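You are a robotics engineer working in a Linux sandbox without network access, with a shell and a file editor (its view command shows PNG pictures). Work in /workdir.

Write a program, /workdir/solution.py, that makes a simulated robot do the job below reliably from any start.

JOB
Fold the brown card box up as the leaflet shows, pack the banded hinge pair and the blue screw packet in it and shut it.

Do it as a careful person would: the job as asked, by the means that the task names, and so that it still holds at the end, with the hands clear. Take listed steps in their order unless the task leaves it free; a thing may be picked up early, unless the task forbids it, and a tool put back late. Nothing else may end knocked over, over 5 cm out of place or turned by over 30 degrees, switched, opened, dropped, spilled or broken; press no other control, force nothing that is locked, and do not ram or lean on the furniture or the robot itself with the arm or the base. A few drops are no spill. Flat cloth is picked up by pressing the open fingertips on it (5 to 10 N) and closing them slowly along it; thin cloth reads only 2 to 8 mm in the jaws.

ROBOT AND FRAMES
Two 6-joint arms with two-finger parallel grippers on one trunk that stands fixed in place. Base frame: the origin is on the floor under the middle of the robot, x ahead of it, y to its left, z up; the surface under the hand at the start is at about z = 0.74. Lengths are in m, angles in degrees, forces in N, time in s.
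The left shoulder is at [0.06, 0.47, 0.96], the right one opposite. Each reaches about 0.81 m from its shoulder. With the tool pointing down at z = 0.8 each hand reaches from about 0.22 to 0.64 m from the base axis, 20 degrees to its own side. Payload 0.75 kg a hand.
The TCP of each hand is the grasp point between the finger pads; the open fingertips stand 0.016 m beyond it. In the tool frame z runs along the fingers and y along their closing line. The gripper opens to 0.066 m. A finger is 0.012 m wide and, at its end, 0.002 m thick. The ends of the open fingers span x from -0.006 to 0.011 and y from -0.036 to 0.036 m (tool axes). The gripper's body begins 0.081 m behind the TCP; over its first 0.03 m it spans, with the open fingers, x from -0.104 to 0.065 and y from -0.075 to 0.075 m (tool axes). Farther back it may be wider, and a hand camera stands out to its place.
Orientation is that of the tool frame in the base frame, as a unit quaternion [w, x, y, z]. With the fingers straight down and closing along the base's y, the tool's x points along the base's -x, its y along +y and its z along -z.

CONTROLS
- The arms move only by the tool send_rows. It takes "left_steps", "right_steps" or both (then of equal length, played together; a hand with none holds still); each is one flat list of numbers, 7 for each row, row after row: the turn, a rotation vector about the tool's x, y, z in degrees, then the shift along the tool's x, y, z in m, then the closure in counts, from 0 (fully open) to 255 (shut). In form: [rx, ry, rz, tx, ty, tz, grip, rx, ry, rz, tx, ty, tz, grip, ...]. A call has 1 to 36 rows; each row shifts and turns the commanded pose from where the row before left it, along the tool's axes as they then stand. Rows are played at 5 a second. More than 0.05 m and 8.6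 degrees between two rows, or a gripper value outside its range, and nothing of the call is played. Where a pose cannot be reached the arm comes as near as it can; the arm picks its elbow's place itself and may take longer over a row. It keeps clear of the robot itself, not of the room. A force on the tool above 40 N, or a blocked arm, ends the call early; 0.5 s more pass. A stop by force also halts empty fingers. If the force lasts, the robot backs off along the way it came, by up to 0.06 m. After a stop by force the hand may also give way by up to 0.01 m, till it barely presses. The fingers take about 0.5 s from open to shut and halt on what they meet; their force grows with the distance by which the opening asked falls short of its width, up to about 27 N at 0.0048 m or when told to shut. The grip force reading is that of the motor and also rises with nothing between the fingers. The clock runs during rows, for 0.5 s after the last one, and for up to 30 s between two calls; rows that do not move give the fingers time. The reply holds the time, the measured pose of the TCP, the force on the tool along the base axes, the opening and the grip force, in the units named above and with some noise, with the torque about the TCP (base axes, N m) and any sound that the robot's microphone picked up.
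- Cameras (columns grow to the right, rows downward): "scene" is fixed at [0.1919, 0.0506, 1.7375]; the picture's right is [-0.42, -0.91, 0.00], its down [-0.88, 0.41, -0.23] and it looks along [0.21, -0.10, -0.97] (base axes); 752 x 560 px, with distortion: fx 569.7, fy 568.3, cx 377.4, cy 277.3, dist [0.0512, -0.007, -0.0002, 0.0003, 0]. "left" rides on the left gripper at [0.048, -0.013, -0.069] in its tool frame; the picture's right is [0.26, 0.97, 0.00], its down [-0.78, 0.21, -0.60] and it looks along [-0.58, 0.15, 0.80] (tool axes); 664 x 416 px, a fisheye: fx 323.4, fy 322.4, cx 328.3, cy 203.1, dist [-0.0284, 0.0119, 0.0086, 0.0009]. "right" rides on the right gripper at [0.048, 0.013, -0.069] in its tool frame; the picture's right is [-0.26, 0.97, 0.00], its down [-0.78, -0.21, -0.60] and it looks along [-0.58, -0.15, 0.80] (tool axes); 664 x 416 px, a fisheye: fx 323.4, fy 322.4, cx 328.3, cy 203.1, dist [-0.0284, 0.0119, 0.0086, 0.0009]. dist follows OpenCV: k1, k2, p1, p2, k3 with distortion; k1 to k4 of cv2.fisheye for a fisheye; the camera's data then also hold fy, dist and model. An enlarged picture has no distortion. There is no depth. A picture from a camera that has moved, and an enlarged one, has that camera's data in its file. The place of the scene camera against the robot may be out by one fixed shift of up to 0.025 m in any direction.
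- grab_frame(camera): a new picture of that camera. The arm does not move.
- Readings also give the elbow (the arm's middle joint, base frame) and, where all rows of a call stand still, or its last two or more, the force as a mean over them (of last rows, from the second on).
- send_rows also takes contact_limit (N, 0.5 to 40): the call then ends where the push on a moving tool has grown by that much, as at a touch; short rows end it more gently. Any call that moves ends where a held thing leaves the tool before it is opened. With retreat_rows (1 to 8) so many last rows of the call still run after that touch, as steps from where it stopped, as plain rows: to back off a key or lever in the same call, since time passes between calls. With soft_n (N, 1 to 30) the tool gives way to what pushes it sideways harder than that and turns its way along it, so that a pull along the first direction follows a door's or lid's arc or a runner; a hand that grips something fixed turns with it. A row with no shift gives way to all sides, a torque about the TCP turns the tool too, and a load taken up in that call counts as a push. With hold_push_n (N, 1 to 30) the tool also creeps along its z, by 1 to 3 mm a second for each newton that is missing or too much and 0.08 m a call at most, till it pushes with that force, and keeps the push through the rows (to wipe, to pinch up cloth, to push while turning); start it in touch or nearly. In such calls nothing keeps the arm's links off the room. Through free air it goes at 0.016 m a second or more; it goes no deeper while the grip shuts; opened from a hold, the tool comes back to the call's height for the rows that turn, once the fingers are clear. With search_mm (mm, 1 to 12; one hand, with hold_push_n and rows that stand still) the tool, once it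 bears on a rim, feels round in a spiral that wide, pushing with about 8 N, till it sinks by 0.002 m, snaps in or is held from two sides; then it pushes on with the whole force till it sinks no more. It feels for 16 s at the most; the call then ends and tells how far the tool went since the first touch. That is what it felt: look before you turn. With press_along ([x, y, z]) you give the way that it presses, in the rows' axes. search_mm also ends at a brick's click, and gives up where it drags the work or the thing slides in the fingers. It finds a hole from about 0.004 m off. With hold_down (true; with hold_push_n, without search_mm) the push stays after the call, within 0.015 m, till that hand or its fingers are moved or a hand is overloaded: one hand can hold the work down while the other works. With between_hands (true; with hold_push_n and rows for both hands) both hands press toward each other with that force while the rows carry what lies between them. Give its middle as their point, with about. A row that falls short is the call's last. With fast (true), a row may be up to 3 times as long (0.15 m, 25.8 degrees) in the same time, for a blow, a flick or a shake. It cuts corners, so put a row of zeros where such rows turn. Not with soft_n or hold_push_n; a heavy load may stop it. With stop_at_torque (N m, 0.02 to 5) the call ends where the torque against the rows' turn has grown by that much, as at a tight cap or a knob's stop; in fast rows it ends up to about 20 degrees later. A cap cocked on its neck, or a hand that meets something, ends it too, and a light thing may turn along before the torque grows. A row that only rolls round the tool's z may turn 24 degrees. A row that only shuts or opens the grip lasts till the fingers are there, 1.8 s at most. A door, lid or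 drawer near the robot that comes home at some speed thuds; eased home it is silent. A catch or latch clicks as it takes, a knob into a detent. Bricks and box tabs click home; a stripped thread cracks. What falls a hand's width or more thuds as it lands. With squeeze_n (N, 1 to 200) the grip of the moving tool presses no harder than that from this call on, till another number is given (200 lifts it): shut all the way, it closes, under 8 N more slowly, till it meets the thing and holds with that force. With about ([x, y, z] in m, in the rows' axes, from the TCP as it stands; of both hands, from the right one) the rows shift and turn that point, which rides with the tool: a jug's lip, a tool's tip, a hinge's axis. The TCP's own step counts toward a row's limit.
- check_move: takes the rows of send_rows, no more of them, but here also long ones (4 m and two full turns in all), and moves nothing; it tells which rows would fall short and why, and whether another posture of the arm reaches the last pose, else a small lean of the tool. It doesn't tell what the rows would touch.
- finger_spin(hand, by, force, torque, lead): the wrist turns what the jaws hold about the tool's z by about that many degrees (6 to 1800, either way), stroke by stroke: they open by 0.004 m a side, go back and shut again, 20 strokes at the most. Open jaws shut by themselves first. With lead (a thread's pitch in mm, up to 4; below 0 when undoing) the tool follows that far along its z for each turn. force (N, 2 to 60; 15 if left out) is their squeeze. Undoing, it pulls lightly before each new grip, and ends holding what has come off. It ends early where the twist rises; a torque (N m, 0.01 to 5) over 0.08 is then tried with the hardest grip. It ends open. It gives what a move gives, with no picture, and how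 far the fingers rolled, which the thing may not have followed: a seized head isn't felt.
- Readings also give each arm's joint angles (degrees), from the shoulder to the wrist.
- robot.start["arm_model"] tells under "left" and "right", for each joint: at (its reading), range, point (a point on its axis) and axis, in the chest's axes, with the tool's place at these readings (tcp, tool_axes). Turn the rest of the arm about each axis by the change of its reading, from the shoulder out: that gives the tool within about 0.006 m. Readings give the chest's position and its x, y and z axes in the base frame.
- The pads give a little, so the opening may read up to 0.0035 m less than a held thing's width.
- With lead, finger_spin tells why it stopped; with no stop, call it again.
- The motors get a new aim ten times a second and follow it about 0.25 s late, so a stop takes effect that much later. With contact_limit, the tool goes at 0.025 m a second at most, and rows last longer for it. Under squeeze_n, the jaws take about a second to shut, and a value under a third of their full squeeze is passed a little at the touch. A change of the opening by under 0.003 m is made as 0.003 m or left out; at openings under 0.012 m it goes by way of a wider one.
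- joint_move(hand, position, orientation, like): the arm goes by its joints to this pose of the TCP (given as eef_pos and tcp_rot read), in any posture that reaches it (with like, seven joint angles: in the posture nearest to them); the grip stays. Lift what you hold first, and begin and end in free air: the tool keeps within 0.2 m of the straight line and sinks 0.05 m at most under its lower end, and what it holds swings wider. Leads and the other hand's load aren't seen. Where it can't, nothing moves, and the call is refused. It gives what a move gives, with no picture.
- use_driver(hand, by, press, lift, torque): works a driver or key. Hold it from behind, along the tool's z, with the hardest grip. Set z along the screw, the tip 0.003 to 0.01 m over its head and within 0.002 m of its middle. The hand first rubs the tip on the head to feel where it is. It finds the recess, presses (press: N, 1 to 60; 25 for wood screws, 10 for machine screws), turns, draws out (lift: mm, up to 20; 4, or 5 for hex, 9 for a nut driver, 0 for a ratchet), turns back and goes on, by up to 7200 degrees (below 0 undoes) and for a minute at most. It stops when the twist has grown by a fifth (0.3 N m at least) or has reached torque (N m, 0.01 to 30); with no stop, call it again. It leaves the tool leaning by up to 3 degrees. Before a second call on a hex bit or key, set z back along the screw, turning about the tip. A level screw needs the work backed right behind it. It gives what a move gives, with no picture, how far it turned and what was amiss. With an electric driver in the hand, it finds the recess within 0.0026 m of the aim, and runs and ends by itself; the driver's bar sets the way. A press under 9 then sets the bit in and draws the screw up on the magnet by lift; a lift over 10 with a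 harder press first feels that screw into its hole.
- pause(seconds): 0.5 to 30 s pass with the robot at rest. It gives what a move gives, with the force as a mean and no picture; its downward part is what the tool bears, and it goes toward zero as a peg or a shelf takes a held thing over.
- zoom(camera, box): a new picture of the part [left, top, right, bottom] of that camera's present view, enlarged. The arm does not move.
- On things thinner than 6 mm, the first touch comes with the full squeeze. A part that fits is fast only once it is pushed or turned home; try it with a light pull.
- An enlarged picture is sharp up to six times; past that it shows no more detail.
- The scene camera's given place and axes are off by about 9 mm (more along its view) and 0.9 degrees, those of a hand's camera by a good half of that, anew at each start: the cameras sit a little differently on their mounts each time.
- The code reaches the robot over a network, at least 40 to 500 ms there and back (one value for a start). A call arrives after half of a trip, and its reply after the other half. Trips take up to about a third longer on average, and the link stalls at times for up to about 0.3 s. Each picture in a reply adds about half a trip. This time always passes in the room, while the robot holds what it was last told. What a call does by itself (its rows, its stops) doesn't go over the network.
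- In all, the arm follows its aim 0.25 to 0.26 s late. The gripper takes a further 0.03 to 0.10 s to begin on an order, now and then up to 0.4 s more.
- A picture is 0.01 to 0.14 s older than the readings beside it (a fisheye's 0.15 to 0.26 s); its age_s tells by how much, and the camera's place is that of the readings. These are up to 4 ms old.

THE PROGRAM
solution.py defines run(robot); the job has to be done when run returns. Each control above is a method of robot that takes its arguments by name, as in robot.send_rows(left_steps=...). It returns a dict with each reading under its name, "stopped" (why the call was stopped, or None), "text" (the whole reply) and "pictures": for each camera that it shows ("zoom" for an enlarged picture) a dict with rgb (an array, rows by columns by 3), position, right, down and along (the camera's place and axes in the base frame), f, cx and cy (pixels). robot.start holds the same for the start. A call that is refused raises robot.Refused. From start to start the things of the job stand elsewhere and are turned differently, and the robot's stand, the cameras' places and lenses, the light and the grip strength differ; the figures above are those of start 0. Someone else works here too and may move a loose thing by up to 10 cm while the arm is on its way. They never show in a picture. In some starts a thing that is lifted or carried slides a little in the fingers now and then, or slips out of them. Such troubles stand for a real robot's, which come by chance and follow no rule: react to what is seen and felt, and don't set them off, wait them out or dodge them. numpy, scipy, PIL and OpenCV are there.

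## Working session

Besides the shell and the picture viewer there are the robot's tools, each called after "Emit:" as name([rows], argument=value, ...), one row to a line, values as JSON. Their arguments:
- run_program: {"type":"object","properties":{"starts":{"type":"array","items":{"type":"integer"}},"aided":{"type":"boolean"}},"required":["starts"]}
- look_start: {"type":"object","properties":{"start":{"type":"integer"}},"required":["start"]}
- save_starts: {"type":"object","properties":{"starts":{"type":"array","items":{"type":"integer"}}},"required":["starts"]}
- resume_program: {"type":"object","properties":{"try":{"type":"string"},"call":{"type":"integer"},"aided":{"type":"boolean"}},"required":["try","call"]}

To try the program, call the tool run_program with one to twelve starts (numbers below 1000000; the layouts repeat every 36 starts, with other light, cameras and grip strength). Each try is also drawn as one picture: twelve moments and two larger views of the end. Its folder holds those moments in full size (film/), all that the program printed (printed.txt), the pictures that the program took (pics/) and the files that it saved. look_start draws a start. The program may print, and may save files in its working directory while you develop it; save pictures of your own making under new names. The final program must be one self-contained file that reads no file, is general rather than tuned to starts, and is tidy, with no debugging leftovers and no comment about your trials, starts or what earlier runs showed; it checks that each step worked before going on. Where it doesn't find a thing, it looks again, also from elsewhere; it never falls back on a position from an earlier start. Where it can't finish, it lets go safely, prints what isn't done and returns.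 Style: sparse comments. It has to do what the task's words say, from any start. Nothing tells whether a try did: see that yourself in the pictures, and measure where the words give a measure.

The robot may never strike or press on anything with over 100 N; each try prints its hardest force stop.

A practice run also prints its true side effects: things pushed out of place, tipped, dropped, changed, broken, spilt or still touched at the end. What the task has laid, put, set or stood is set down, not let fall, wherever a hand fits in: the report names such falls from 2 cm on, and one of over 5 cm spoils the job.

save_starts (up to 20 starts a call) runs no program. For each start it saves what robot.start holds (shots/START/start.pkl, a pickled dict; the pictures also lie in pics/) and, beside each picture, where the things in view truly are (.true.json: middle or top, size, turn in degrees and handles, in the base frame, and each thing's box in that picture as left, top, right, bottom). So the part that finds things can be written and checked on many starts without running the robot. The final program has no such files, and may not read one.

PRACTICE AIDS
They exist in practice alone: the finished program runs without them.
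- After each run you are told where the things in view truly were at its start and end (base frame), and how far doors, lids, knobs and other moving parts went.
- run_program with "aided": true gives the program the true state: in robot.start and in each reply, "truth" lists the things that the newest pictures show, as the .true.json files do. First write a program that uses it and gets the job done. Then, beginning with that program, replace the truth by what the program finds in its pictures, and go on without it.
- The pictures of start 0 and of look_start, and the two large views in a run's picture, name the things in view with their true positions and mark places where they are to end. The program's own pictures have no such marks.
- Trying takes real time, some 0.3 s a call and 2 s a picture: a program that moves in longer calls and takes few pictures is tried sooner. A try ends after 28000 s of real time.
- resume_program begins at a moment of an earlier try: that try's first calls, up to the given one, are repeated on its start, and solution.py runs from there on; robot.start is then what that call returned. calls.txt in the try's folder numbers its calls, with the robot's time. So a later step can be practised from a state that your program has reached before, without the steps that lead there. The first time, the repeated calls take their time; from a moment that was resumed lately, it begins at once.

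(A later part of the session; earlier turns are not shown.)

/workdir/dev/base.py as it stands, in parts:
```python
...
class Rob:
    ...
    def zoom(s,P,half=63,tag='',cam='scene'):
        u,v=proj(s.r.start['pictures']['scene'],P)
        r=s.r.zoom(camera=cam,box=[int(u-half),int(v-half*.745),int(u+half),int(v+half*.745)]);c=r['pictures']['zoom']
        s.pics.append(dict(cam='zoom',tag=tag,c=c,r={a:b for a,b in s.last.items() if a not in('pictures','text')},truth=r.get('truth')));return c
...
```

```bash
cd /workdir && python - <<'E'
from PIL import Image
import glob
fs=sorted(glob.glob('runs/003_start1/pics/*zoom.png'))
print(len(fs), Image.open(fs[0]).size)
E
cat runs/003_start1/solution.py | head -30; sed -n 1115,1425p solution.py
```

```text
8 (752, 561)
import cv2
def run(robot):
    for i,b in enumerate([[40,90,360,380],[70,200,170,310],[130,160,230,260],[200,110,300,210],[110,250,290,350],[170,200,290,290],[240,120,330,230],[280,290,540,510]]):
        r=robot.zoom(camera='scene',box=b)
        p=r['pictures']['zoom']
        print({k:(v if k!='rgb' else v.shape) for k,v in p.items()})
    print(r['text'])
    print([m for m in dir(robot) if not m.startswith('_')])
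# The mark is the part that has a colour of its own: the hinge pair's band, and all of the packet.
Kind = namedtuple('Kind', 'name length width height mark')
HINGE, PACKET = Kind('hinge pair', 123, 43, 18, 56), Kind('screw packet', 72, 42, 22, 72)
MAP_LOW, MAP_HIGH, CELL = vec(170, -470), vec(760, 330), 1.5
TABLE_MIDDLE = vec(*product((290, 580), (-330, 330)))
# The part of the table that the box and the hands need for folding.
WORK_LOW, WORK_HIGH = vec(235, -38), vec(522, 500)
GRIP_HEIGHT, CARRY_HEIGHT, TALLEST, CHEST_FRONT = 3, 72, 135, 150
# How the hand may stand on a thing, most upright first: which way round, its lean along the thing, and its lean across it.
POSTURES = sorted(product((0, 180), range(-54, 55, 6), range(-12, 13, 4)), key=lambda p: abs(p[1]) + 3 * abs(p[2]))
# The jaws set a thing straight across, but not along: only from these postures can it be laid flat into the box.
UPRIGHT = [posture for posture in POSTURES if not posture[1]]


class Item(namedtuple('Item', 'kind x y yaw')):
    @property
    def origin(self):
        return vec(self.x, self.y, TABLE)

    def footprint(self, ends=0, sides=0):
        a, b = self.kind.length / 2 + ends, self.kind.width / 2 + sides
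        return self.origin + vec(*product(np.linspace(-a, a, 17), np.linspace(-b, b, 9), [0])) @ rz(self.yaw).T

    def space(self, spare):
        """What the thing and the fingers beside it take up."""
        return cells(np.vstack([self.footprint(spare, spare), self.footprint(8 + spare - self.kind.length / 2, 13 + spare)]))

    def grip(self, turned, along, across):
        height = GRIP_HEIGHT + 28 * abs(sin(across)) + 4 * abs(sin(along))
        return Way(self.origin + height * Z, rz(self.yaw) @ rx(across) @ ry(along) @ tool(turned, 0), OPEN)


def cells(points):
    return (np.asarray(points)[:, 1::-1] - MAP_LOW[::-1]) / CELL


def covered(points, like):
    return cv2.fillConvexPoly(np.zeros(like.shape, np.uint8), cv2.convexHull(np.int32(cells(points))), 1)


def edge_directions(image):
    """The edges as complex numbers of twice their normal's angle, and of size 1 where they are clear."""
    slope = np.tensordot((1, 1j), np.gradient(np.log(image + 1e-3)), 1)
    return slope ** 2 / (np.abs(slope) ** 2 + 0.015 ** 2)


def vote(views, height, test):
    """Maps of the plane at that height: its edges, and how far the views agree on each test (-1 to 1, and 0 where none sees)."""
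    total, count = 0, 0
    for view in views:
        rgb, known = (view.from_above(image, MAP_LOW, MAP_HIGH, CELL, height) for image in (view.rgb + np.float32(1), view.known))
        warm = warmth(rgb) - view.cast
        grey = rgb[(known > 0) & (np.abs(warm) < 0.04) & (covered(TABLE_MIDDLE, known) > 0)]
        if len(grey) > 500:
            table, green = np.median(grey, 0), np.maximum(rgb[..., 1], 1)
            around = cv2.medianBlur(np.uint8(np.where(known, green, table[1]) - 1), 85) + 1.0
            holds, edges = test(*(rgb / table).transpose(2, 0, 1), green / around, warm), edge_directions(green)
            total, count = total + known * np.array([edges.real, edges.imag, *2 * np.float32(holds) - 1]), count + known
    return np.float32(total / np.maximum(count, 1))


def looks_blue(red, green, blue, contrast, warm):
    return [closed(warm < -0.13, 4)] * 2


def looks_banded(red, green, blue, contrast, warm):
    """Paler than what lies around it, and cream or printed on. Card is redder than that."""
    plain = (red < 1.15 * green) & (blue < 1.12 * green)
    cream = plain & (green > 1.06 * blue) & (green > 0.9)
    pale = plain & (contrast > 1.2)
    body = closed(pale | cream, 4)
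    return body, body & closed(cream | (body & ~pale), 5)


def looks_bare(red, green, blue, contrast, warm):
    """Grey like the table, and smooth like it."""
    return (np.abs(warm) < 0.05) & (blue > 0.5) & (blue < 1.6), closed(np.abs(edge_directions(green)) > 0.8, 8) == 0


def recognise(views, kind, expected=None):
    """The best match of the thing's colours and outline, or None. Where it is expected, a part in view will do."""
    maps = vote(views, 0.8 * kind.height, looks_banded if kind is HINGE else looks_blue)
    best, half = (0.98 if len(views) == 1 else 0.7, None), 54
    if np.ndim(maps) < 3:
        return None
    x, y = CELL * np.mgrid[-half:half + 1, -half:half + 1]
    places = MAP_LOW + CELL * (half + np.indices(np.subtract(maps.shape[1:], 2 * half)).transpose(1, 2, 0))
    bonus = 0.25 * (np.linalg.norm(places - expected[1:3], axis=2) < 25) if expected else 0
    for yaw in range(0, 180, 2):
        along, across = np.abs(x * cos(yaw) + y * sin(yaw)), np.abs(y * cos(yaw) - x * sin(yaw))
        mark, body, halo = ((along < length / 2 + rim) & (across < kind.width / 2 + rim)
                            for length, rim in ((kind.mark, 0), (kind.length, 0), (kind.length, 9)))
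        sides = np.exp(-(across - kind.width / 2) ** 2 / 8) * (along < kind.length / 2)
        ends = sum(np.exp(-(along - length / 2) ** 2 / 8) for length in (kind.length, kind.mark)) * (across < kind.width / 2)
        edges = (ends - sides) / np.sum(ends + sides)
        patterns = edges * cos(2 * yaw), edges * sin(2 * yaw), *((mark / mark.sum() - a / a.sum()) / 4 for a in (halo & ~body, halo & ~mark))
        score = bonus + sum(cv2.matchTemplate(seen, np.float32(pattern), cv2.TM_CCORR) for seen, pattern in zip(maps, patterns))
        if score.max() > best[0]:
            best = score.max(), Item(kind, *places.reshape(-1, 2)[score.argmax()], yaw)
    return best[1]


class Packer(Folder):
    """Finds the things to pack, and moves them with the right hand."""

    def scan(self):
        """Views of the table beside the box."""
        self.park('left')
        views = []
        for x, y, azimuth in ((470, -30, 75), (400, -130, 10), (500, -200, 25)):
            self.stand(right=self.arms['right'].gaze(vec(x, y, TABLE), tool(azimuth, 0), 400))
            views += [self.view('right'), self.view('scene')]
        return views

    def map_table(self):
        """Finds both things, the bare table, and how far each point is from whatever else stands on it."""
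        for _ in range(2):
            views = self.scan()
            self.items = {kind: recognise(views, kind) for kind in (HINGE, PACKET)}
            if all(self.items.values()):
                break
        else:
            raise Failed('the things to pack are not found')
        edges, _, grey, smooth = vote(views, 0, looks_bare)
        # The table's front edge is the one long line across the near part of the map.
        row = max(np.flatnonzero(edges[:110, 20:350].mean(1) > 0.45), default=0)
        self.front_edge = MAP_LOW[0] + CELL * row
        self.bare = closed((grey > -0.3) & (grey != 0), 3)
        ours = cv2.dilate(self.under_box(self.box), disc(6))
        for item in self.items.values():
            ours |= covered(item.footprint(12, 12), ours)
        ours[:row + 6] = 1
        coloured, steel = closed((self.bare == 0) & (grey < 0) & (ours == 0), 10), opened((grey > 0) & (smooth < 0) & (ours == 0), 7)
        self.bare = (self.bare | ours) & (1 - steel)
        self.bare[:row + 2] = 0
        self.room = CELL * cv2.distanceTransform(1 - (cv2.erode(coloured, disc(14)) | cv2.erode(steel, disc(4))), cv2.DIST_L2, 5)

    def under_box(self, box):
        return np.bitwise_or.reduce([covered(corners, self.bare) for corners in box.place(CORNERS).values()])

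    def find(self, kind):
        """Looks closely where the thing was last, and all over the table if it is not there."""
        arm, item = self.arms['right'], self.items[kind]
        for _ in range(3):
            azimuth = 10 if self.in_box(item) else atan(*(item.origin - arm.shoulder)[1::-1])
            ways = (arm.gaze(item.origin, tool(azimuth, tilt), 290) for tilt in range(0, 41, 5))
            self.stand(right=next((way for way in ways if arm.reaches(*way[:2])), PARKED['right']))
            seen = recognise([self.view('right')], kind, item)
            if seen and norm(seen.origin - item.origin) < 25:
                self.items[kind] = seen
                return seen
            item = seen or recognise(self.scan(), kind) or item
        raise Failed(f'the {kind.name} is not found')

    def in_box(self, item):
        return bool(np.all(np.abs(self.box.local(item.footprint())[:, :2]) < (93, 77)))

    def clearance(self, way, hand='right'):
        """How far the hand stays from the chest, the table and all that stands on it; very low where it does not reach."""
        arm = self.arms[hand]
        if not arm.reaches(way.tip, way.R):
            return -99
        balls = arm.balls(arm.solve(way))
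        others = np.hypot(sample(self.room, cells(balls)), np.maximum(balls[:, 2] - TABLE - TALLEST, 0))
        walls = 55 if self.box.angle('far side') else CARD
        tray = np.linalg.norm(np.maximum(np.abs(self.box.local(balls[:, :3])) - (88, 73, walls), 0), axis=1)
        x, _, z, r = balls.T
        return min(*np.minimum(others, tray) - r, *(z - r)[2:] - TABLE - 8, *(x - r)[:len(HAND_BALLS) + 1] - CHEST_FRONT, 40)

    def ease(self, item, posture):
        """The clearance of that grip; very low where the wrist could not turn on from it to the box."""
        way = item.grip(*posture)
        if not -135 < wrap(item.yaw + posture[0]) < 170:
            return -99
        return min(self.clearance(way), self.clearance(shifted(way, (CARRY_HEIGHT + 15) * Z)))

    def upright(self, item):
        """The upright posture that keeps best clear, or None where there is none."""
        postures = [posture for posture in UPRIGHT if self.ease(item, posture) > -6]
        return max(postures, key=lambda p: min(self.ease(item, p), 20) - abs(p[2]) + 3 * cos(item.yaw + p[0] - 45), default=None)

    def free_table(self, item):
        rest = self.items[PACKET if item.kind is HINGE else HINGE]
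        return self.bare & (1 - covered(rest.footprint(6, 17), self.bare)) & (1 - self.under_box(self.box))

    def free_spots(self, item, keep_out, yaws):
        """Places on the bare table where the thing is out of the way and the fingers fit beside it, the easiest to get to first."""
        def effort(goal):
            behind = sample(self.room, cells(np.linspace(item.origin, goal.origin, 15))).min() < 30
            return norm(goal.origin - item.origin) + abs(goal.yaw - item.yaw) / 2 + 150 * behind

        free = self.free_table(item) & (1 - cv2.dilate(keep_out, disc(2)))
        places = [(x, y) for x, y in product(range(268, 620, 8), range(-360, 60, 6)) if sample(free, cells([(x, y)]), 0)]
        goals = (Item(item.kind, *place, yaw) for place, yaw in product(places, yaws))
        return sorted((goal for goal in goals if sample(free, goal.space(6), 0).all()), key=effort)

    def handy(self, item, least, postures=UPRIGHT):
        """Whether the thing could be gripped there, with reach to spare."""
        farther = item._replace(x=item.x + 9, y=item.y + 9)
        return any(self.ease(item, posture) > least and self.ease(farther, posture) > -99 for posture in postures)

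    def route(self, kind, start, end):
        """Ways that carry a thing from above the start to above the end, low except where something stands between."""
        twist = turn_vector(start.R.T @ end.R)
        low = [Way(start.tip + t * (end.tip - start.tip) + CARRY_HEIGHT * Z, start.R @ turn(t * twist), 0) for t in np.linspace(0, 1, 11)]
        spines = [way.tip + np.outer(np.linspace(-0.5, 0.5, 5) * kind.length, way.R[:, 0]) for way in low]
        blocked = [self.clearance(way) < 4 or sample(self.room, cells(spine)).min() < kind.width / 2 + 8 for way, spine in zip(low, spines)]
        high = [shifted(way, (TALLEST + 20 - CARRY_HEIGHT) * Z) for way in low]
        return [b if rise and self.arms['right'].reaches(b.tip, b.R) else a for a, b, rise in zip(low, high, ndimage.binary_dilation(blocked))]

    def shift(self, item, keep_out):
        """Carries the thing to a free place where an upright hand can take it."""
        spots = self.free_spots(item, keep_out, 15 * (round(item.yaw / 15) + np.arange(-6, 7)))
        for least in (14, 5, -6):
            postures = [posture for posture in POSTURES if self.ease(item, posture) > least][:5]
            for goal in (goal for goal in spots if postures and self.handy(goal, least)):
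                for posture in (posture for posture in postures if self.ease(goal, posture) > least):
                    if all(self.clearance(way) > least for way in self.route(item.kind, item.grip(*posture), goal.grip(*posture))):
                        return self.carry(item, posture, goal, goal.grip(*posture))
        self.draw_near(item, keep_out)

    def pressing_ways(self, hand, item, goal, least):
        """Ways that press on the thing's top, as upright as the reach allows, and keep clear all the way to the goal; or None."""
        arm, tips = self.arms[hand], np.linspace(item.origin, goal.origin, 7) + item.kind.height * Z
        for skew in (0, -15, 15, -30, 30, -45):
            tools = [arm.leaning([tip], 0, 57, skew) for tip in tips]
            if all(R is not None for R in tools):
                ways = [Way(tip + 6 * norm(R[:2, 2]) * Z, R, 16, -(8 if item.kind is PACKET else 20) * Z) for tip, R in zip(tips, tools)]
                if all(self.clearance(way, hand) > least for way in ways):
                    return ways

    def draw_near(self, item, keep_out):
        """Where no grip will do, a hand presses on the thing and draws it to a better place."""
        goals = [self.free_spots(item, taken, [item.yaw]) for taken in (keep_out, self.under_box(self.box))]
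        free = self.free_table(item)
        for least, spots, postures, hand in product((5, -8), goals, (UPRIGHT, POSTURES[:50]), HANDS[::-1]):
            for goal in spots if self.pressing_ways(hand, item, item, least) else []:
                line = cells(np.linspace(item.footprint(), goal.footprint(), 12).reshape(-1, 3))
                if norm(goal.origin - item.origin) > 25 and np.mean(sample(free, line, 0)) > 0.98 and self.handy(goal, least + 3, postures):
                    ways = self.pressing_ways(hand, item, goal, least)
                    if ways:
                        return self.drag(hand, goal, ways)
        raise Upset(f'there is no way to move the {item.kind.name}')

    def drag(self, hand, goal, ways):
        self.park(other(hand))
        self.come(hand, relaxed(ways[0]), Z * 90)
        self.move(hand, relaxed(ways[0]), ways[0], speed=3, rows=3)
        if self.miss(hand)[2] < -7:
            raise Upset(f'the {goal.kind.name} is not under the fingers')
        self.move(hand, *ways[1:], speed=7, spin=3)
        self.move(hand, shifted(ways[-1], -np.clip(self.miss(hand), -20, 20) * (1, 1, 0)), rows=4)
        self.items[goal.kind] = goal
        self.leave(hand)
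        self.park(hand)

    def pick(self, item, posture):
        """Looks at the thing once more from right above, and grips it."""
        self.stand(right=shifted(item.grip(*posture), (CARRY_HEIGHT + 15) * Z), left=PARKED['left'])
        seen = recognise([self.view('right')], item.kind, item) or item
        if norm(seen.origin - item.origin) > 15:
            raise Upset(f'the {item.kind.name} has been moved')
        grip = seen._replace(yaw=item.yaw + wrap(seen.yaw - item.yaw, 180)).grip(*posture)
        self.move('right', shifted(grip, 30 * Z), speed=13)
        self.settle('right')
        self.move('right', grip, speed=6)
        if self.miss('right')[2] > 7:
            raise Upset('a finger has landed on something')
        self.move('right', grip._replace(gap=0), rows=7, squeeze_n=200)
        if not 14 < self.gap('right') < 50:
            raise Upset(f'the {item.kind.name} is not in the grip')
        return grip

    def carry(self, item, posture, goal, down):
        """Grips the thing, and sets it down at that way."""
        grip, down = self.pick(item, posture), down._replace(gap=0)
        width, (up, *across) = self.gap('right'), self.route(item.kind, grip, down)
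        try:
            for ways, speed in (([up], 10), (across, 18), ([shifted(down, CARRY_HEIGHT * Z)], 8), ([shifted(down, 9 * Z)], 8)):
                self.move('right', *ways, speed=speed, carrying=True)
                self.settle('right')
                if self.gap('right') < 8:
                    raise Upset(f'the {item.kind.name} has slipped out')
            self.move('right', down._replace(force=-4 * Z), speed=2, rows=5)
            if self.miss('right')[2] > 11:
                raise Upset(f'the {item.kind.name} does not reach the bottom')
        except Upset:
            self.put_back(item.kind, grip)
            raise
        self.items[item.kind] = goal
        self.move('right', down._replace(gap=width + 11), rows=5)
        self.leave('right', 110 * (Z if abs(down.R[2, 2]) < 0.93 else -down.R[:, 2]))

    def put_back(self, kind, grip):
        """Sets what the hand still holds down where it was taken."""
        way = self.arms['right'].way
        if self.gap('right') > 8:
            self.move('right', *self.route(kind, way._replace(tip=vec(*way.tip[:2], grip.tip[2])), grip), speed=10)
            self.move('right', grip._replace(gap=0, force=-4 * Z), speed=6)

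    def put_in(self, item, y):
        """Lays the thing along the box; the hand leans as little as its reach allows."""
        ways = (self.at((0, y, CARD + GRIP_HEIGHT + item.kind.width / 2 * sin(lean)), rx(lean) @ tool(0, 0)) for lean in range(0, 21, 2))
        way = next((way for way in ways if self.arms['right'].reaches(way.tip + CARRY_HEIGHT * Z, way.R)), None)
        if way is None:
            raise Upset('the box is out of reach')
        self.carry(item, self.upright(item), Item(item.kind, *way.tip[:2], self.box.yaw), way)


# ---------------------------------------------------------------- the job
```

View /workdir/runs/003_start1/pics/001_zoom.png

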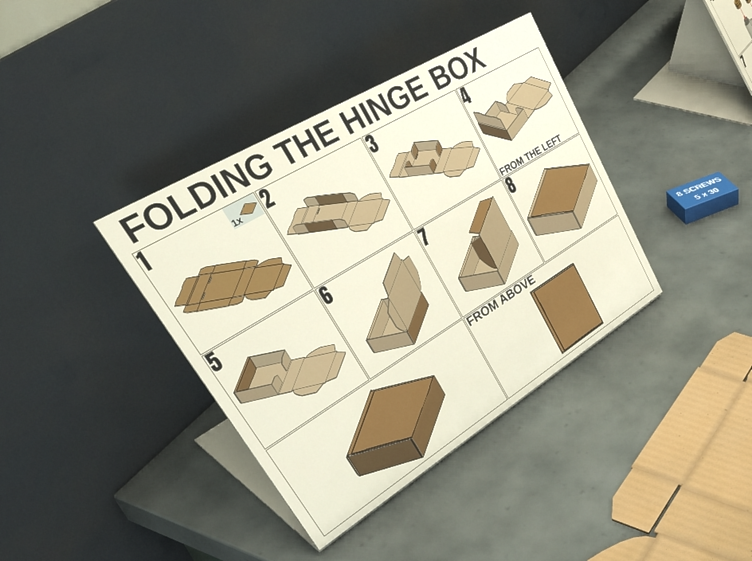

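Emit:
run_program(starts=[301,302,303,304,305,306,307,308,309,310,311,312], aided=false)

```text
start 301: the program ran to its end; ended at 1815 s after 653 calls; force stops 0; side effects: none; picture: runs/066_start301/film.png
truly, at the start (base frame, m): brown card box middle [0.467, 0.167, 0.741], turned 9.0 degrees; banded hinge pair middle [0.533, -0.1, 0.749], turned 168.0 degrees; brown card box inside top [0.467, 0.169, 0.743], turned 9.0 degrees; blue screw packet middle [0.326, -0.044, 0.751], turned -24.0 degrees; brown card box left back ear middle [0.342, 0.245, 0.741], turned to 0.0 degrees (shut 90.0, open 0.0); brown card box left side middle [0.357, 0.15, 0.741], turned to -0.0 degrees (shut 90.0, open 0.0); brown card box left front ear middle [0.372, 0.053, 0.741], turned to -0.0 degrees (shut 90.0, open 0.0); brown card box back wall middle [0.452, 0.263, 0.741], turned to -0.0 degrees (shut 90.0, open 0.0); brown card box left lid wing middle [0.337, 0.34, 0.741], turned to 0.0 degrees (shut 90.0, open 0.0); steel rod middle [0.437, -0.268, 0.809], turned -90.0 degrees; brown card box lid middle [0.437, 0.353, 0.741], turned to -0.0 degrees (shut 90.0, open 0.0); brass finial middle [0.374, -0.268, 0.769], turned -90.0 degrees; brown card box inner wall middle [0.491, 0.016, 0.741], turned to -0.0 degrees (shut 90.0, open 0.0); brown card box wall top middle [0.487, 0.044, 0.741], turned to -0.0 degrees (shut 90.0, open 0.0); brown card box front wall middle [0.482, 0.072, 0.741], turned to -0.0 degrees (shut 90.0, open 0.0); brown card box right back ear middle [0.562, 0.28, 0.741], turned to 0.0 degrees (shut 90.0, open 0.0)
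truly, at the end (base frame, m): brown card box middle [0.341, 0.098, 0.741], turned 0.0 degrees; steel rod middle [0.437, -0.268, 0.809], turned -90.0 degrees; brass finial middle [0.374, -0.268, 0.769], turned -90.0 degrees; brown card box wall top middle [0.341, 0.029, 0.792], turned to 78.1 degrees (shut 90.0, open 0.0); brown card box front wall middle [0.341, 0.026, 0.767], turned to 89.6 degrees (shut 90.0, open 0.0); brown card box left front ear middle [0.283, 0.029, 0.767], turned to 89.6 degrees (shut 90.0, open 0.0); brown card box inner wall middle [0.341, 0.033, 0.768], turned to 100.9 degrees (shut 90.0, open 0.0); brown card box lid flap middle [0.341, 0.037, 0.765], turned to 84.8 degrees (shut 90.0, open 0.0); black coil spring middle [0.437, -0.328, 0.791], turned -90.0 degrees; brass tension collar middle [0.374, -0.328, 0.755], turned -90.0 degrees; lugged wing middle [0.505, -0.304, 0.805], turned 90.0 degrees; parts board middle [0.439, -0.298, 0.765], turned -90.0 degrees; brown card box lid middle [0.34, 0.105, 0.788], turned to 95.0 degrees (shut 90.0, open 0.0); brown card box left side middle [0.254, 0.097, 0.767], turned to 89.7 degrees (shut 90.0, open 0.0); brown card box left lid wing middle [0.261, 0.102, 0.77], turned to 98.8 degrees (shut 90.0, open 0.0); brown card box right lid wing middle [0.42, 0.102, 0.77], turned to 99.0 degrees (shut 90.0, open 0.0)
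truly, parts that move: brown card box left back ear turns from 90 (shut) to 0 (open) degrees: 0 at the start, -32.2 to 147.8 on the way, 89.4 at the end; brown card box left side turns from 90 (shut) to 0 (open) degrees: -0 at the start, -0 to 147.7 on the way, 89.7 at the end; brown card box left front ear turns from 90 (shut) to 0 (open) degrees: -0 at the start, -32.3 to 149.4 on the way, 89.6 at the end; brown card box back wall turns from 90 (shut) to 0 (open) degrees: -0 at the start, -1.6 to 90.5 on the way, 87.7 at the end; brown card box left lid wing turns from 90 (shut) to 0 (open) degrees: 0 at the start, 0 to 164.8 on the way, 98.8 at the end; brown card box lid turns from 90 (shut) to 0 (open) degrees: -0 at the start, -0.6 to 95.1 on the way, 95 at the end; brown card box inner wall turns from 90 (shut) to 0 (open) degrees: -0 at the start, -0 to 134 on the way, 100.9 at the end; brown card box wall top turns from 90 (shut) to 0 (open) degrees: -0 at the start, -1.2 to 80.8 on the way, 78.1 at the end
The box is folded, packed and shut.

start 302: the program ran to its end; ended at 1795 s after 706 calls; force stops 0; side effects: none; picture: runs/066_start302/film.png
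truly, at the start (base frame, m): brown card box middle [0.339, 0.077, 0.741], turned -22.0 degrees; banded hinge pair middle [0.419, -0.179, 0.749], turned 103.0 degrees; brown card box inside top [0.34, 0.079, 0.743], turned -22.0 degrees; blue screw packet middle [0.572, -0.223, 0.751], turned 31.0 degrees; brown card box back wall middle [0.375, 0.167, 0.741], turned to -0.0 degrees (shut 90.0, open 0.0); brown card box right back ear middle [0.478, 0.125, 0.741], turned to 0.0 degrees (shut 90.0, open 0.0); brown card box right side middle [0.443, 0.036, 0.741], turned to -0.0 degrees (shut 90.0, open 0.0); steel rod middle [0.387, -0.318, 0.809], turned -90.0 degrees; brown card box lid middle [0.409, 0.252, 0.741], turned to -0.0 degrees (shut 90.0, open 0.0); brown card box right lid wing middle [0.504, 0.217, 0.741], turned to 0.0 degrees (shut 90.0, open 0.0); brown card box left back ear middle [0.271, 0.208, 0.741], turned to 0.0 degrees (shut 90.0, open 0.0); brown card box front wall middle [0.303, -0.013, 0.741], turned to -0.0 degrees (shut 90.0, open 0.0); brown card box left side middle [0.235, 0.119, 0.741], turned to -0.0 degrees (shut 90.0, open 0.0); lugged wing middle [0.455, -0.354, 0.805], turned 90.0 degrees; brown card box right front ear middle [0.406, -0.055, 0.741], turned to -0.0 degrees (shut 90.0, open 0.0); black coil spring middle [0.387, -0.378, 0.791], turned -90.0 degrees
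truly, at the end (base frame, m): brown card box middle [0.335, 0.091, 0.741], turned 0.0 degrees; brown card box inside top [0.335, 0.093, 0.743], turned 0.0 degrees; brown card box wall top middle [0.335, 0.023, 0.792], turned to 80.8 degrees (shut 90.0, open 0.0); steel rod middle [0.387, -0.318, 0.809], turned -90.0 degrees; brown card box front wall middle [0.335, 0.019, 0.767], turned to 89.5 degrees (shut 90.0, open 0.0); brown card box left front ear middle [0.277, 0.023, 0.767], turned to 89.6 degrees (shut 90.0, open 0.0); brown card box inner wall middle [0.335, 0.027, 0.768], turned to 98.3 degrees (shut 90.0, open 0.0); brown card box lid flap middle [0.335, 0.031, 0.764], turned to 84.6 degrees (shut 90.0, open 0.0); brass finial middle [0.324, -0.318, 0.769], turned -90.0 degrees; brown card box lid middle [0.335, 0.098, 0.788], turned to 95.1 degrees (shut 90.0, open 0.0); lugged wing middle [0.455, -0.354, 0.805], turned 90.0 degrees; black coil spring middle [0.387, -0.378, 0.791], turned -90.0 degrees; brown card box left side middle [0.248, 0.091, 0.767], turned to 89.8 degrees (shut 90.0, open 0.0); brown card box left lid wing middle [0.255, 0.096, 0.769], turned to 98.3 degrees (shut 90.0, open 0.0); parts board middle [0.389, -0.348, 0.765], turned -90.0 degrees; brown card box right lid wing middle [0.415, 0.096, 0.769], turned to 96.0 degrees (shut 90.0, open 0.0)
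truly, parts that move: brown card box back wall turns from 90 (shut) to 0 (open) degrees: -0 at the start, -1.2 to 90.5 on the way, 87.7 at the end; brown card box right back ear turns from 90 (shut) to 0 (open) degrees: 0 at the start, -50.2 to 153.8 on the way, 89.5 at the end; brown card box right side turns from 90 (shut) to 0 (open) degrees: -0 at the start, -0 to 152.3 on the way, 90.5 at the end; brown card box lid turns from 90 (shut) to 0 (open) degrees: -0 at the start, -0.4 to 95.1 on the way, 95.1 at the end; brown card box right lid wing turns from 90 (shut) to 0 (open) degrees: 0 at the start, 0 to 160.6 on the way, 96 at the end; brown card box left back ear turns from 90 (shut) to 0 (open) degrees: 0 at the start, -25.7 to 152.4 on the way, 89.6 at the end; brown card box front wall turns from 90 (shut) to 0 (open) degrees: -0 at the start, -0.3 to 90.5 on the way, 89.5 at the end; brown card box left side turns from 90 (shut) to 0 (open) degrees: -0 at the start, -0 to 145.4 on the way, 89.8 at the end
The box is folded, packed and shut.

start 303: the program ran to its end; ended at 1984 s after 684 calls; force stops 1, the hardest at 40 N; side effects: none; picture: runs/066_start303/film.png
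truly, at the start (base frame, m): brown card box middle [0.374, 0.244, 0.741], turned -3.0 degrees; banded hinge pair middle [0.344, 0.003, 0.749], turned 23.0 degrees; brown card box inside top [0.374, 0.246, 0.743], turned -3.0 degrees; blue screw packet middle [0.561, -0.028, 0.751], turned 42.0 degrees; steel rod middle [0.387, -0.168, 0.809], turned -90.0 degrees; brass finial middle [0.324, -0.168, 0.769], turned -90.0 degrees; brown card box back wall middle [0.379, 0.341, 0.741], turned to -0.0 degrees (shut 90.0, open 0.0); lugged wing middle [0.455, -0.204, 0.805], turned 90.0 degrees; brown card box right back ear middle [0.49, 0.335, 0.741], turned to 0.0 degrees (shut 90.0, open 0.0); brown card box lid middle [0.383, 0.432, 0.741], turned to -0.0 degrees (shut 90.0, open 0.0); brown card box right lid wing middle [0.484, 0.431, 0.741], turned to 0.0 degrees (shut 90.0, open 0.0); black coil spring middle [0.387, -0.228, 0.791], turned -90.0 degrees; brown card box inner wall middle [0.367, 0.091, 0.741], turned to -0.0 degrees (shut 90.0, open 0.0); parts board middle [0.389, -0.198, 0.765], turned -90.0 degrees; brown card box right side middle [0.486, 0.239, 0.741], turned to -0.0 degrees (shut 90.0, open 0.0); brown card box wall top middle [0.369, 0.119, 0.741], turned to -0.0 degrees (shut 90.0, open 0.0)
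truly, at the end (base frame, m): brown card box middle [0.337, 0.089, 0.741], turned -1.0 degrees; brown card box inside top [0.337, 0.091, 0.743], turned -1.0 degrees; steel rod middle [0.387, -0.168, 0.809], turned -90.0 degrees; brass finial middle [0.324, -0.168, 0.769], turned -90.0 degrees; black coil spring middle [0.387, -0.228, 0.791], turned -90.0 degrees; lugged wing middle [0.455, -0.204, 0.805], turned 90.0 degrees; brass tension collar middle [0.324, -0.228, 0.755], turned -90.0 degrees; parts board middle [0.389, -0.198, 0.765], turned -90.0 degrees; brown card box wall top middle [0.336, 0.021, 0.792], turned to 78.8 degrees (shut 90.0, open 0.0); brown card box front wall middle [0.336, 0.018, 0.767], turned to 89.5 degrees (shut 90.0, open 0.0); brown card box inner wall middle [0.336, 0.025, 0.768], turned to 100.3 degrees (shut 90.0, open 0.0); brown card box left front ear middle [0.279, 0.022, 0.767], turned to 89.6 degrees (shut 90.0, open 0.0); brown card box lid flap middle [0.336, 0.029, 0.767], turned to 85.5 degrees (shut 90.0, open 0.0); brown card box lid middle [0.337, 0.096, 0.789], turned to 94.2 degrees (shut 90.0, open 0.0); brown card box left lid wing middle [0.257, 0.095, 0.77], turned to 97.4 degrees (shut 90.0, open 0.0); brown card box left side middle [0.25, 0.09, 0.767], turned to 89.6 degrees (shut 90.0, open 0.0)
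truly, parts that move: brown card box back wall turns from 90 (shut) to 0 (open) degrees: -0 at the start, -1.2 to 90.5 on the way, 87.6 at the end; brown card box right back ear turns from 90 (shut) to 0 (open) degrees: 0 at the start, -43.5 to 154.6 on the way, 89.4 at the end; brown card box lid turns from 90 (shut) to 0 (open) degrees: -0 at the start, -0.5 to 94.2 on the way, 94.2 at the end; brown card box right lid wing turns from 90 (shut) to 0 (open) degrees: 0 at the start, 0 to 163.9 on the way, 98 at the end; brown card box inner wall turns from 90 (shut) to 0 (open) degrees: -0 at the start, -0.1 to 129.7 on the way, 100.3 at the end; brown card box right side turns from 90 (shut) to 0 (open) degrees: -0 at the start, -0 to 150.2 on the way, 89.6 at the end; brown card box wall top turns from 90 (shut) to 0 (open) degrees: -0 at the start, -0 to 81.3 on the way, 78.8 at the end; brown card box left lid wing turns from 90 (shut) to 0 (open) degrees: 0 at the start, 0 to 163.1 on the way, 97.4 at the end
The box is folded, packed and shut.

start 304: the program ran to its end; ended at 1713 s after 609 calls; force stops 0; side effects: none; picture: runs/066_start304/film.png
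truly, at the start (base frame, m): brown card box middle [0.363, 0.079, 0.741], turned -18.0 degrees; banded hinge pair middle [0.31, -0.248, 0.749], turned -41.0 degrees; brown card box inside top [0.363, 0.081, 0.743], turned -18.0 degrees; blue screw packet middle [0.527, -0.177, 0.751], turned 176.0 degrees; brown card box inner wall middle [0.316, -0.067, 0.741], turned to -0.0 degrees (shut 90.0, open 0.0); steel rod middle [0.387, -0.368, 0.809], turned -90.0 degrees; brown card box right front ear middle [0.439, -0.048, 0.741], turned to -0.0 degrees (shut 90.0, open 0.0); brown card box wall top middle [0.325, -0.04, 0.741], turned to -0.0 degrees (shut 90.0, open 0.0); brown card box front wall middle [0.333, -0.013, 0.741], turned to -0.0 degrees (shut 90.0, open 0.0); brass finial middle [0.324, -0.368, 0.769], turned -90.0 degrees; lugged wing middle [0.455, -0.404, 0.805], turned 90.0 degrees; black coil spring middle [0.387, -0.428, 0.791], turned -90.0 degrees; brown card box left side middle [0.257, 0.113, 0.741], turned to -0.0 degrees (shut 90.0, open 0.0); parts board middle [0.389, -0.398, 0.765], turned -90.0 degrees; brown card box right side middle [0.469, 0.045, 0.741], turned to -0.0 degrees (shut 90.0, open 0.0); brown card box back wall middle [0.392, 0.171, 0.741], turned to -0.0 degrees (shut 90.0, open 0.0)
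truly, at the end (base frame, m): brown card box middle [0.333, 0.097, 0.741], turned 1.0 degrees; brown card box wall top middle [0.334, 0.028, 0.792], turned to 78.8 degrees (shut 90.0, open 0.0); brown card box front wall middle [0.334, 0.025, 0.767], turned to 89.5 degrees (shut 90.0, open 0.0); brown card box left front ear middle [0.276, 0.028, 0.767], turned to 89.6 degrees (shut 90.0, open 0.0); brown card box inner wall middle [0.334, 0.032, 0.768], turned to 100.3 degrees (shut 90.0, open 0.0); brown card box lid flap middle [0.334, 0.037, 0.77], turned to 86.9 degrees (shut 90.0, open 0.0); brown card box lid middle [0.333, 0.104, 0.791], turned to 92.9 degrees (shut 90.0, open 0.0); steel rod middle [0.387, -0.368, 0.809], turned -90.0 degrees; brown card box left lid wing middle [0.254, 0.1, 0.772], turned to 98.0 degrees (shut 90.0, open 0.0); brown card box left side middle [0.246, 0.096, 0.767], turned to 89.5 degrees (shut 90.0, open 0.0); brass finial middle [0.324, -0.368, 0.769], turned -90.0 degrees; brown card box right lid wing middle [0.412, 0.102, 0.772], turned to 97.8 degrees (shut 90.0, open 0.0); brown card box right side middle [0.42, 0.098, 0.767], turned to 89.6 degrees (shut 90.0, open 0.0); brown card box back wall middle [0.332, 0.169, 0.767], turned to 87.6 degrees (shut 90.0, open 0.0); brown card box left back ear middle [0.274, 0.165, 0.767], turned to 89.4 degrees (shut 90.0, open 0.0); lugged wing middle [0.455, -0.404, 0.805], turned 90.0 degrees
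truly, parts that move: brown card box inner wall turns from 90 (shut) to 0 (open) degrees: -0 at the start, -0.1 to 132.3 on the way, 100.3 at the end; brown card box right front ear turns from 90 (shut) to 0 (open) degrees: -0 at the start, -58.6 to 155.1 on the way, 89.6 at the end; brown card box wall top turns from 90 (shut) to 0 (open) degrees: -0 at the start, -0 to 81.4 on the way, 78.8 at the end; brown card box front wall turns from 90 (shut) to 0 (open) degrees: -0 at the start, -0.3 to 90.5 on the way, 89.5 at the end; brown card box left side turns from 90 (shut) to 0 (open) degrees: -0 at the start, -0 to 150.7 on the way, 89.5 at the end; brown card box right side turns from 90 (shut) to 0 (open) degrees: -0 at the start, -0 to 154.7 on the way, 89.6 at the end; brown card box back wall turns from 90 (shut) to 0 (open) degrees: -0 at the start, -1.9 to 90.6 on the way, 87.6 at the end; brown card box left lid wing turns from 90 (shut) to 0 (open) degrees: 0 at the start, 0 to 163.4 on the way, 98 at the end
The box is folded, packed and shut.

start 305: the program ran to its end; ended at 2066 s after 723 calls; force stops 0; side effects: none; picture: runs/066_start305/film.png
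truly, at the start (base frame, m): brown card box middle [0.405, 0.206, 0.741], turned -26.0 degrees; banded hinge pair middle [0.386, -0.088, 0.749], turned 73.0 degrees; brown card box inside top [0.405, 0.207, 0.743], turned -26.0 degrees; blue screw packet middle [0.526, -0.08, 0.751], turned 53.0 degrees; brown card box inner wall middle [0.336, 0.069, 0.741], turned to -0.0 degrees (shut 90.0, open 0.0); steel rod middle [0.437, -0.218, 0.809], turned -90.0 degrees; brown card box wall top middle [0.349, 0.094, 0.741], turned to -0.0 degrees (shut 90.0, open 0.0); brown card box right front ear middle [0.461, 0.069, 0.741], turned to -0.0 degrees (shut 90.0, open 0.0); brass finial middle [0.374, -0.218, 0.769], turned -90.0 degrees; brown card box front wall middle [0.361, 0.119, 0.741], turned to -0.0 degrees (shut 90.0, open 0.0); brown card box left side middle [0.305, 0.255, 0.741], turned to -0.0 degrees (shut 90.0, open 0.0); lugged wing middle [0.505, -0.254, 0.805], turned 90.0 degrees; black coil spring middle [0.437, -0.278, 0.791], turned -90.0 degrees; brown card box left front ear middle [0.261, 0.168, 0.741], turned to -0.0 degrees (shut 90.0, open 0.0); brown card box left back ear middle [0.348, 0.341, 0.741], turned to 0.0 degrees (shut 90.0, open 0.0); parts board middle [0.439, -0.248, 0.765], turned -90.0 degrees
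truly, at the end (base frame, m): brown card box middle [0.34, 0.095, 0.741], turned 0.0 degrees; steel rod middle [0.437, -0.218, 0.809], turned -90.0 degrees; brass finial middle [0.374, -0.218, 0.769], turned -90.0 degrees; brown card box wall top middle [0.34, 0.026, 0.792], turned to 78.1 degrees (shut 90.0, open 0.0); brown card box left front ear middle [0.283, 0.026, 0.767], turned to 89.6 degrees (shut 90.0, open 0.0); brown card box front wall middle [0.34, 0.023, 0.767], turned to 89.6 degrees (shut 90.0, open 0.0); black coil spring middle [0.437, -0.278, 0.791], turned -90.0 degrees; brown card box inner wall middle [0.34, 0.03, 0.768], turned to 100.9 degrees (shut 90.0, open 0.0); brass tension collar middle [0.374, -0.278, 0.755], turned -90.0 degrees; brown card box lid flap middle [0.34, 0.034, 0.766], turned to 85.4 degrees (shut 90.0, open 0.0); parts board middle [0.439, -0.248, 0.765], turned -90.0 degrees; lugged wing middle [0.505, -0.254, 0.805], turned 90.0 degrees; brown card box lid middle [0.34, 0.102, 0.789], turned to 94.4 degrees (shut 90.0, open 0.0); brown card box left lid wing middle [0.261, 0.099, 0.77], turned to 97.8 degrees (shut 90.0, open 0.0); brown card box left side middle [0.254, 0.095, 0.767], turned to 89.6 degrees (shut 90.0, open 0.0); brown card box right lid wing middle [0.42, 0.099, 0.77], turned to 98.0 degrees (shut 90.0, open 0.0)
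truly, parts that move: brown card box inner wall turns from 90 (shut) to 0 (open) degrees: -0 at the start, -0 to 128.1 on the way, 100.9 at the end; brown card box wall top turns from 90 (shut) to 0 (open) degrees: -0 at the start, -0.1 to 80.3 on the way, 78.1 at the end; brown card box right front ear turns from 90 (shut) to 0 (open) degrees: -0 at the start, -44.9 to 157.7 on the way, 89.6 at the end; brown card box front wall turns from 90 (shut) to 0 (open) degrees: -0 at the start, -0.5 to 90.5 on the way, 89.6 at the end; brown card box left side turns from 90 (shut) to 0 (open) degrees: -0 at the start, -0 to 146.8 on the way, 89.6 at the end; brown card box left front ear turns from 90 (shut) to 0 (open) degrees: -0 at the start, -28 to 150.3 on the way, 89.6 at the end; brown card box left back ear turns from 90 (shut) to 0 (open) degrees: 0 at the start, -28 to 151.8 on the way, 89.7 at the end; brown card box left lid wing turns from 90 (shut) to 0 (open) degrees: 0 at the start, 0 to 163.7 on the way, 97.8 at the end
The box is folded, packed and shut.

start 306: the program ran to its end; ended at 1656 s after 630 calls; force stops 0; side effects: none; picture: runs/066_start306/film.png
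truly, at the start (base frame, m): brown card box middle [0.382, 0.123, 0.741], turned -17.0 degrees; banded hinge pair middle [0.33, -0.173, 0.749], turned 67.0 degrees; brown card box inside top [0.382, 0.125, 0.743], turned -17.0 degrees; blue screw packet middle [0.52, -0.214, 0.751], turned -148.0 degrees; steel rod middle [0.437, -0.318, 0.809], turned -90.0 degrees; brown card box front wall middle [0.354, 0.03, 0.741], turned to -0.0 degrees (shut 90.0, open 0.0); brown card box left side middle [0.275, 0.155, 0.741], turned to -0.0 degrees (shut 90.0, open 0.0); brass finial middle [0.374, -0.318, 0.769], turned -90.0 degrees; brown card box left front ear middle [0.247, 0.061, 0.741], turned to -0.0 degrees (shut 90.0, open 0.0); brown card box wall top middle [0.346, 0.003, 0.741], turned to -0.0 degrees (shut 90.0, open 0.0); brown card box inner wall middle [0.338, -0.024, 0.741], turned to -0.0 degrees (shut 90.0, open 0.0); brown card box back wall middle [0.41, 0.216, 0.741], turned to -0.0 degrees (shut 90.0, open 0.0); lugged wing middle [0.505, -0.354, 0.805], turned 90.0 degrees; brown card box left back ear middle [0.303, 0.247, 0.741], turned to 0.0 degrees (shut 90.0, open 0.0); black coil spring middle [0.437, -0.378, 0.791], turned -90.0 degrees; brown card box right side middle [0.489, 0.091, 0.741], turned to -0.0 degrees (shut 90.0, open 0.0)
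truly, at the end (base frame, m): brown card box middle [0.337, 0.098, 0.741], turned 1.0 degrees; brown card box inside top [0.337, 0.099, 0.743], turned 1.0 degrees; brown card box wall top middle [0.338, 0.029, 0.792], turned to 80.9 degrees (shut 90.0, open 0.0); brown card box left front ear middle [0.281, 0.028, 0.767], turned to 89.6 degrees (shut 90.0, open 0.0); brown card box front wall middle [0.338, 0.026, 0.767], turned to 89.5 degrees (shut 90.0, open 0.0); brown card box inner wall middle [0.338, 0.033, 0.768], turned to 98.2 degrees (shut 90.0, open 0.0); brown card box lid flap middle [0.338, 0.037, 0.766], turned to 85.2 degrees (shut 90.0, open 0.0); steel rod middle [0.437, -0.318, 0.809], turned -90.0 degrees; brown card box lid middle [0.337, 0.105, 0.789], turned to 94.5 degrees (shut 90.0, open 0.0); brass finial middle [0.374, -0.318, 0.769], turned -90.0 degrees; brown card box left lid wing middle [0.258, 0.101, 0.77], turned to 96.3 degrees (shut 90.0, open 0.0); brown card box left side middle [0.251, 0.097, 0.767], turned to 89.6 degrees (shut 90.0, open 0.0); brown card box right lid wing middle [0.416, 0.103, 0.77], turned to 99.3 degrees (shut 90.0, open 0.0); brown card box right side middle [0.424, 0.099, 0.767], turned to 89.6 degrees (shut 90.0, open 0.0); brown card box back wall middle [0.337, 0.17, 0.767], turned to 87.6 degrees (shut 90.0, open 0.0); brown card box left back ear middle [0.278, 0.165, 0.767], turned to 89.6 degrees (shut 90.0, open 0.0)
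truly, parts that move: brown card box front wall turns from 90 (shut) to 0 (open) degrees: -0 at the start, -0.2 to 90.6 on the way, 89.5 at the end; brown card box left side turns from 90 (shut) to 0 (open) degrees: -0 at the start, -0 to 144 on the way, 89.6 at the end; brown card box left front ear turns from 90 (shut) to 0 (open) degrees: -0 at the start, -21.8 to 149.4 on the way, 89.6 at the end; brown card box wall top turns from 90 (shut) to 0 (open) degrees: -0 at the start, -0 to 83.4 on the way, 80.9 at the end; brown card box inner wall turns from 90 (shut) to 0 (open) degrees: -0 at the start, -0.1 to 125.3 on the way, 98.2 at the end; brown card box back wall turns from 90 (shut) to 0 (open) degrees: -0 at the start, -1.4 to 90.5 on the way, 87.6 at the end; brown card box left back ear turns from 90 (shut) to 0 (open) degrees: 0 at the start, -21.8 to 148.1 on the way, 89.6 at the end; brown card box right side turns from 90 (shut) to 0 (open) degrees: -0 at the start, -0 to 151.5 on the way, 89.6 at the end
The box is folded, packed and shut.

start 307: the program ran to its end; ended at 1846 s after 688 calls; force stops 0; side effects: none; picture: runs/066_start307/film.png
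truly, at the start (base frame, m): brown card box middle [0.536, 0.225, 0.741], turned -4.0 degrees; banded hinge pair middle [0.43, -0.019, 0.749], turned 8.0 degrees; brown card box inside top [0.537, 0.227, 0.743], turned -4.0 degrees; blue screw packet middle [0.555, -0.139, 0.751], turned 4.0 degrees; steel rod middle [0.437, -0.722, 0.809], turned -90.0 degrees; black coil spring middle [0.437, -0.662, 0.791], turned -90.0 degrees; lugged wing middle [0.505, -0.686, 0.805], turned -90.0 degrees; brown card box left back ear middle [0.432, 0.329, 0.741], turned to 0.0 degrees (shut 90.0, open 0.0); parts board middle [0.439, -0.692, 0.765], turned -90.0 degrees; brown card box left side middle [0.425, 0.233, 0.741], turned to -0.0 degrees (shut 90.0, open 0.0); brown card box back wall middle [0.543, 0.322, 0.741], turned to -0.0 degrees (shut 90.0, open 0.0); brown card box left lid wing middle [0.448, 0.423, 0.741], turned to 0.0 degrees (shut 90.0, open 0.0); twin barrel middle [0.374, -0.47, 0.78], turned -90.0 degrees; brown card box lid middle [0.549, 0.413, 0.741], turned to -0.0 degrees (shut 90.0, open 0.0); brown card box left front ear middle [0.419, 0.135, 0.741], turned to -0.0 degrees (shut 90.0, open 0.0); brown card box front wall middle [0.53, 0.129, 0.741], turned to -0.0 degrees (shut 90.0, open 0.0)
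truly, at the end (base frame, m): brown card box middle [0.339, 0.092, 0.741], turned 0.0 degrees; brown card box inside top [0.339, 0.094, 0.743], turned 0.0 degrees; steel rod middle [0.437, -0.218, 0.809], turned -90.0 degrees; brass finial middle [0.374, -0.218, 0.769], turned -90.0 degrees; brown card box wall top middle [0.339, 0.024, 0.792], turned to 83.1 degrees (shut 90.0, open 0.0); black coil spring middle [0.437, -0.278, 0.791], turned -90.0 degrees; brass tension collar middle [0.374, -0.278, 0.755], turned -90.0 degrees; brown card box front wall middle [0.339, 0.02, 0.767], turned to 89.5 degrees (shut 90.0, open 0.0); brown card box left front ear middle [0.282, 0.024, 0.767], turned to 89.6 degrees (shut 90.0, open 0.0); brown card box inner wall middle [0.339, 0.027, 0.768], turned to 96.0 degrees (shut 90.0, open 0.0); brown card box lid flap middle [0.339, 0.032, 0.766], turned to 85.1 degrees (shut 90.0, open 0.0); lugged wing middle [0.505, -0.254, 0.805], turned 90.0 degrees; parts board middle [0.439, -0.248, 0.765], turned -90.0 degrees; brown card box lid middle [0.339, 0.099, 0.789], turned to 94.6 degrees (shut 90.0, open 0.0); brown card box left side middle [0.253, 0.093, 0.767], turned to 89.7 degrees (shut 90.0, open 0.0); brown card box left lid wing middle [0.26, 0.097, 0.77], turned to 98.0 degrees (shut 90.0, open 0.0)
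truly, parts that move: brown card box left back ear turns from 90 (shut) to 0 (open) degrees: 0 at the start, -27.9 to 150.6 on the way, 89.5 at the end; brown card box left side turns from 90 (shut) to 0 (open) degrees: -0 at the start, -0 to 145.9 on the way, 89.7 at the end; brown card box back wall turns from 90 (shut) to 0 (open) degrees: -0 at the start, -1.3 to 90.6 on the way, 87.6 at the end; brown card box left lid wing turns from 90 (shut) to 0 (open) degrees: 0 at the start, 0 to 164.2 on the way, 98 at the end; brown card box lid turns from 90 (shut) to 0 (open) degrees: -0 at the start, -0.6 to 94.6 on the way, 94.6 at the end; brown card box left front ear turns from 90 (shut) to 0 (open) degrees: -0 at the start, -27.9 to 150.8 on the way, 89.6 at the end; brown card box front wall turns from 90 (shut) to 0 (open) degrees: -0 at the start, -0.5 to 90.6 on the way, 89.5 at the end; brown card box lid flap turns from 90 (shut) to 0 (open) degrees: 0 at the start, 0 to 119.1 on the way, 85.1 at the end
The box is folded, packed and shut.

start 308: the program ran to its end; ended at 1665 s after 648 calls; force stops 0; side effects: none; picture: runs/066_start308/film.png
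truly, at the start (base frame, m): brown card box middle [0.41, 0.052, 0.741], turned -34.0 degrees; banded hinge pair middle [0.339, -0.197, 0.749], turned -122.0 degrees; brown card box inside top [0.411, 0.054, 0.743], turned -34.0 degrees; blue screw packet middle [0.616, -0.124, 0.751], turned -180.0 degrees; steel rod middle [0.437, -0.318, 0.809], turned -90.0 degrees; brass finial middle [0.374, -0.318, 0.769], turned -90.0 degrees; black coil spring middle [0.437, -0.378, 0.791], turned -90.0 degrees; brown card box left side middle [0.317, 0.114, 0.741], turned to -0.0 degrees (shut 90.0, open 0.0); lugged wing middle [0.505, -0.354, 0.805], turned 90.0 degrees; brown card box left back ear middle [0.371, 0.194, 0.741], turned to 0.0 degrees (shut 90.0, open 0.0); brass tension collar middle [0.374, -0.378, 0.755], turned -90.0 degrees; brown card box left front ear middle [0.264, 0.033, 0.741], turned to -0.0 degrees (shut 90.0, open 0.0); parts board middle [0.439, -0.348, 0.765], turned -90.0 degrees; brown card box inner wall middle [0.326, -0.075, 0.741], turned to -0.0 degrees (shut 90.0, open 0.0); brown card box back wall middle [0.464, 0.133, 0.741], turned to -0.0 degrees (shut 90.0, open 0.0); brown card box right front ear middle [0.449, -0.091, 0.741], turned to -0.0 degrees (shut 90.0, open 0.0)
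truly, at the end (base frame, m): brown card box middle [0.332, 0.092, 0.741], turned 1.0 degrees; brown card box inside top [0.332, 0.094, 0.743], turned 1.0 degrees; brown card box wall top middle [0.333, 0.024, 0.792], turned to 76.3 degrees (shut 90.0, open 0.0); steel rod middle [0.437, -0.318, 0.809], turned -90.0 degrees; brown card box front wall middle [0.333, 0.02, 0.767], turned to 89.6 degrees (shut 90.0, open 0.0); brown card box left front ear middle [0.276, 0.023, 0.767], turned to 89.6 degrees (shut 90.0, open 0.0); brass finial middle [0.374, -0.318, 0.769], turned -90.0 degrees; brown card box inner wall middle [0.333, 0.027, 0.768], turned to 102.7 degrees (shut 90.0, open 0.0); brown card box lid flap middle [0.333, 0.032, 0.766], turned to 85.5 degrees (shut 90.0, open 0.0); brown card box lid middle [0.332, 0.099, 0.789], turned to 94.3 degrees (shut 90.0, open 0.0); black coil spring middle [0.437, -0.378, 0.791], turned -90.0 degrees; brass tension collar middle [0.374, -0.378, 0.755], turned -90.0 degrees; brown card box left side middle [0.245, 0.091, 0.767], turned to 89.6 degrees (shut 90.0, open 0.0); brown card box left lid wing middle [0.252, 0.095, 0.77], turned to 96.4 degrees (shut 90.0, open 0.0); parts board middle [0.439, -0.348, 0.765], turned -90.0 degrees; lugged wing middle [0.505, -0.354, 0.805], turned 90.0 degrees
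truly, parts that move: brown card box left side turns from 90 (shut) to 0 (open) degrees: -0 at the start, -0 to 152.3 on the way, 89.6 at the end; brown card box left back ear turns from 90 (shut) to 0 (open) degrees: 0 at the start, -52.4 to 150.2 on the way, 89.5 at the end; brown card box left front ear turns from 90 (shut) to 0 (open) degrees: -0 at the start, -52.4 to 149.6 on the way, 89.6 at the end; brown card box inner wall turns from 90 (shut) to 0 (open) degrees: -0 at the start, -0 to 130 on the way, 102.7 at the end; brown card box back wall turns from 90 (shut) to 0 (open) degrees: -0 at the start, -1.2 to 90.6 on the way, 87.6 at the end; brown card box right front ear turns from 90 (shut) to 0 (open) degrees: -0 at the start, -42.9 to 157.8 on the way, 89.6 at the end; brown card box left lid wing turns from 90 (shut) to 0 (open) degrees: 0 at the start, 0 to 161.8 on the way, 96.4 at the end; brown card box wall top turns from 90 (shut) to 0 (open) degrees: -0 at the start, -0.9 to 80.1 on the way, 76.3 at the end
The box is folded, packed and shut.

start 309: the program ran to its end; ended at 1908 s after 703 calls; force stops 0; side effects: none; picture: runs/066_start309/film.png
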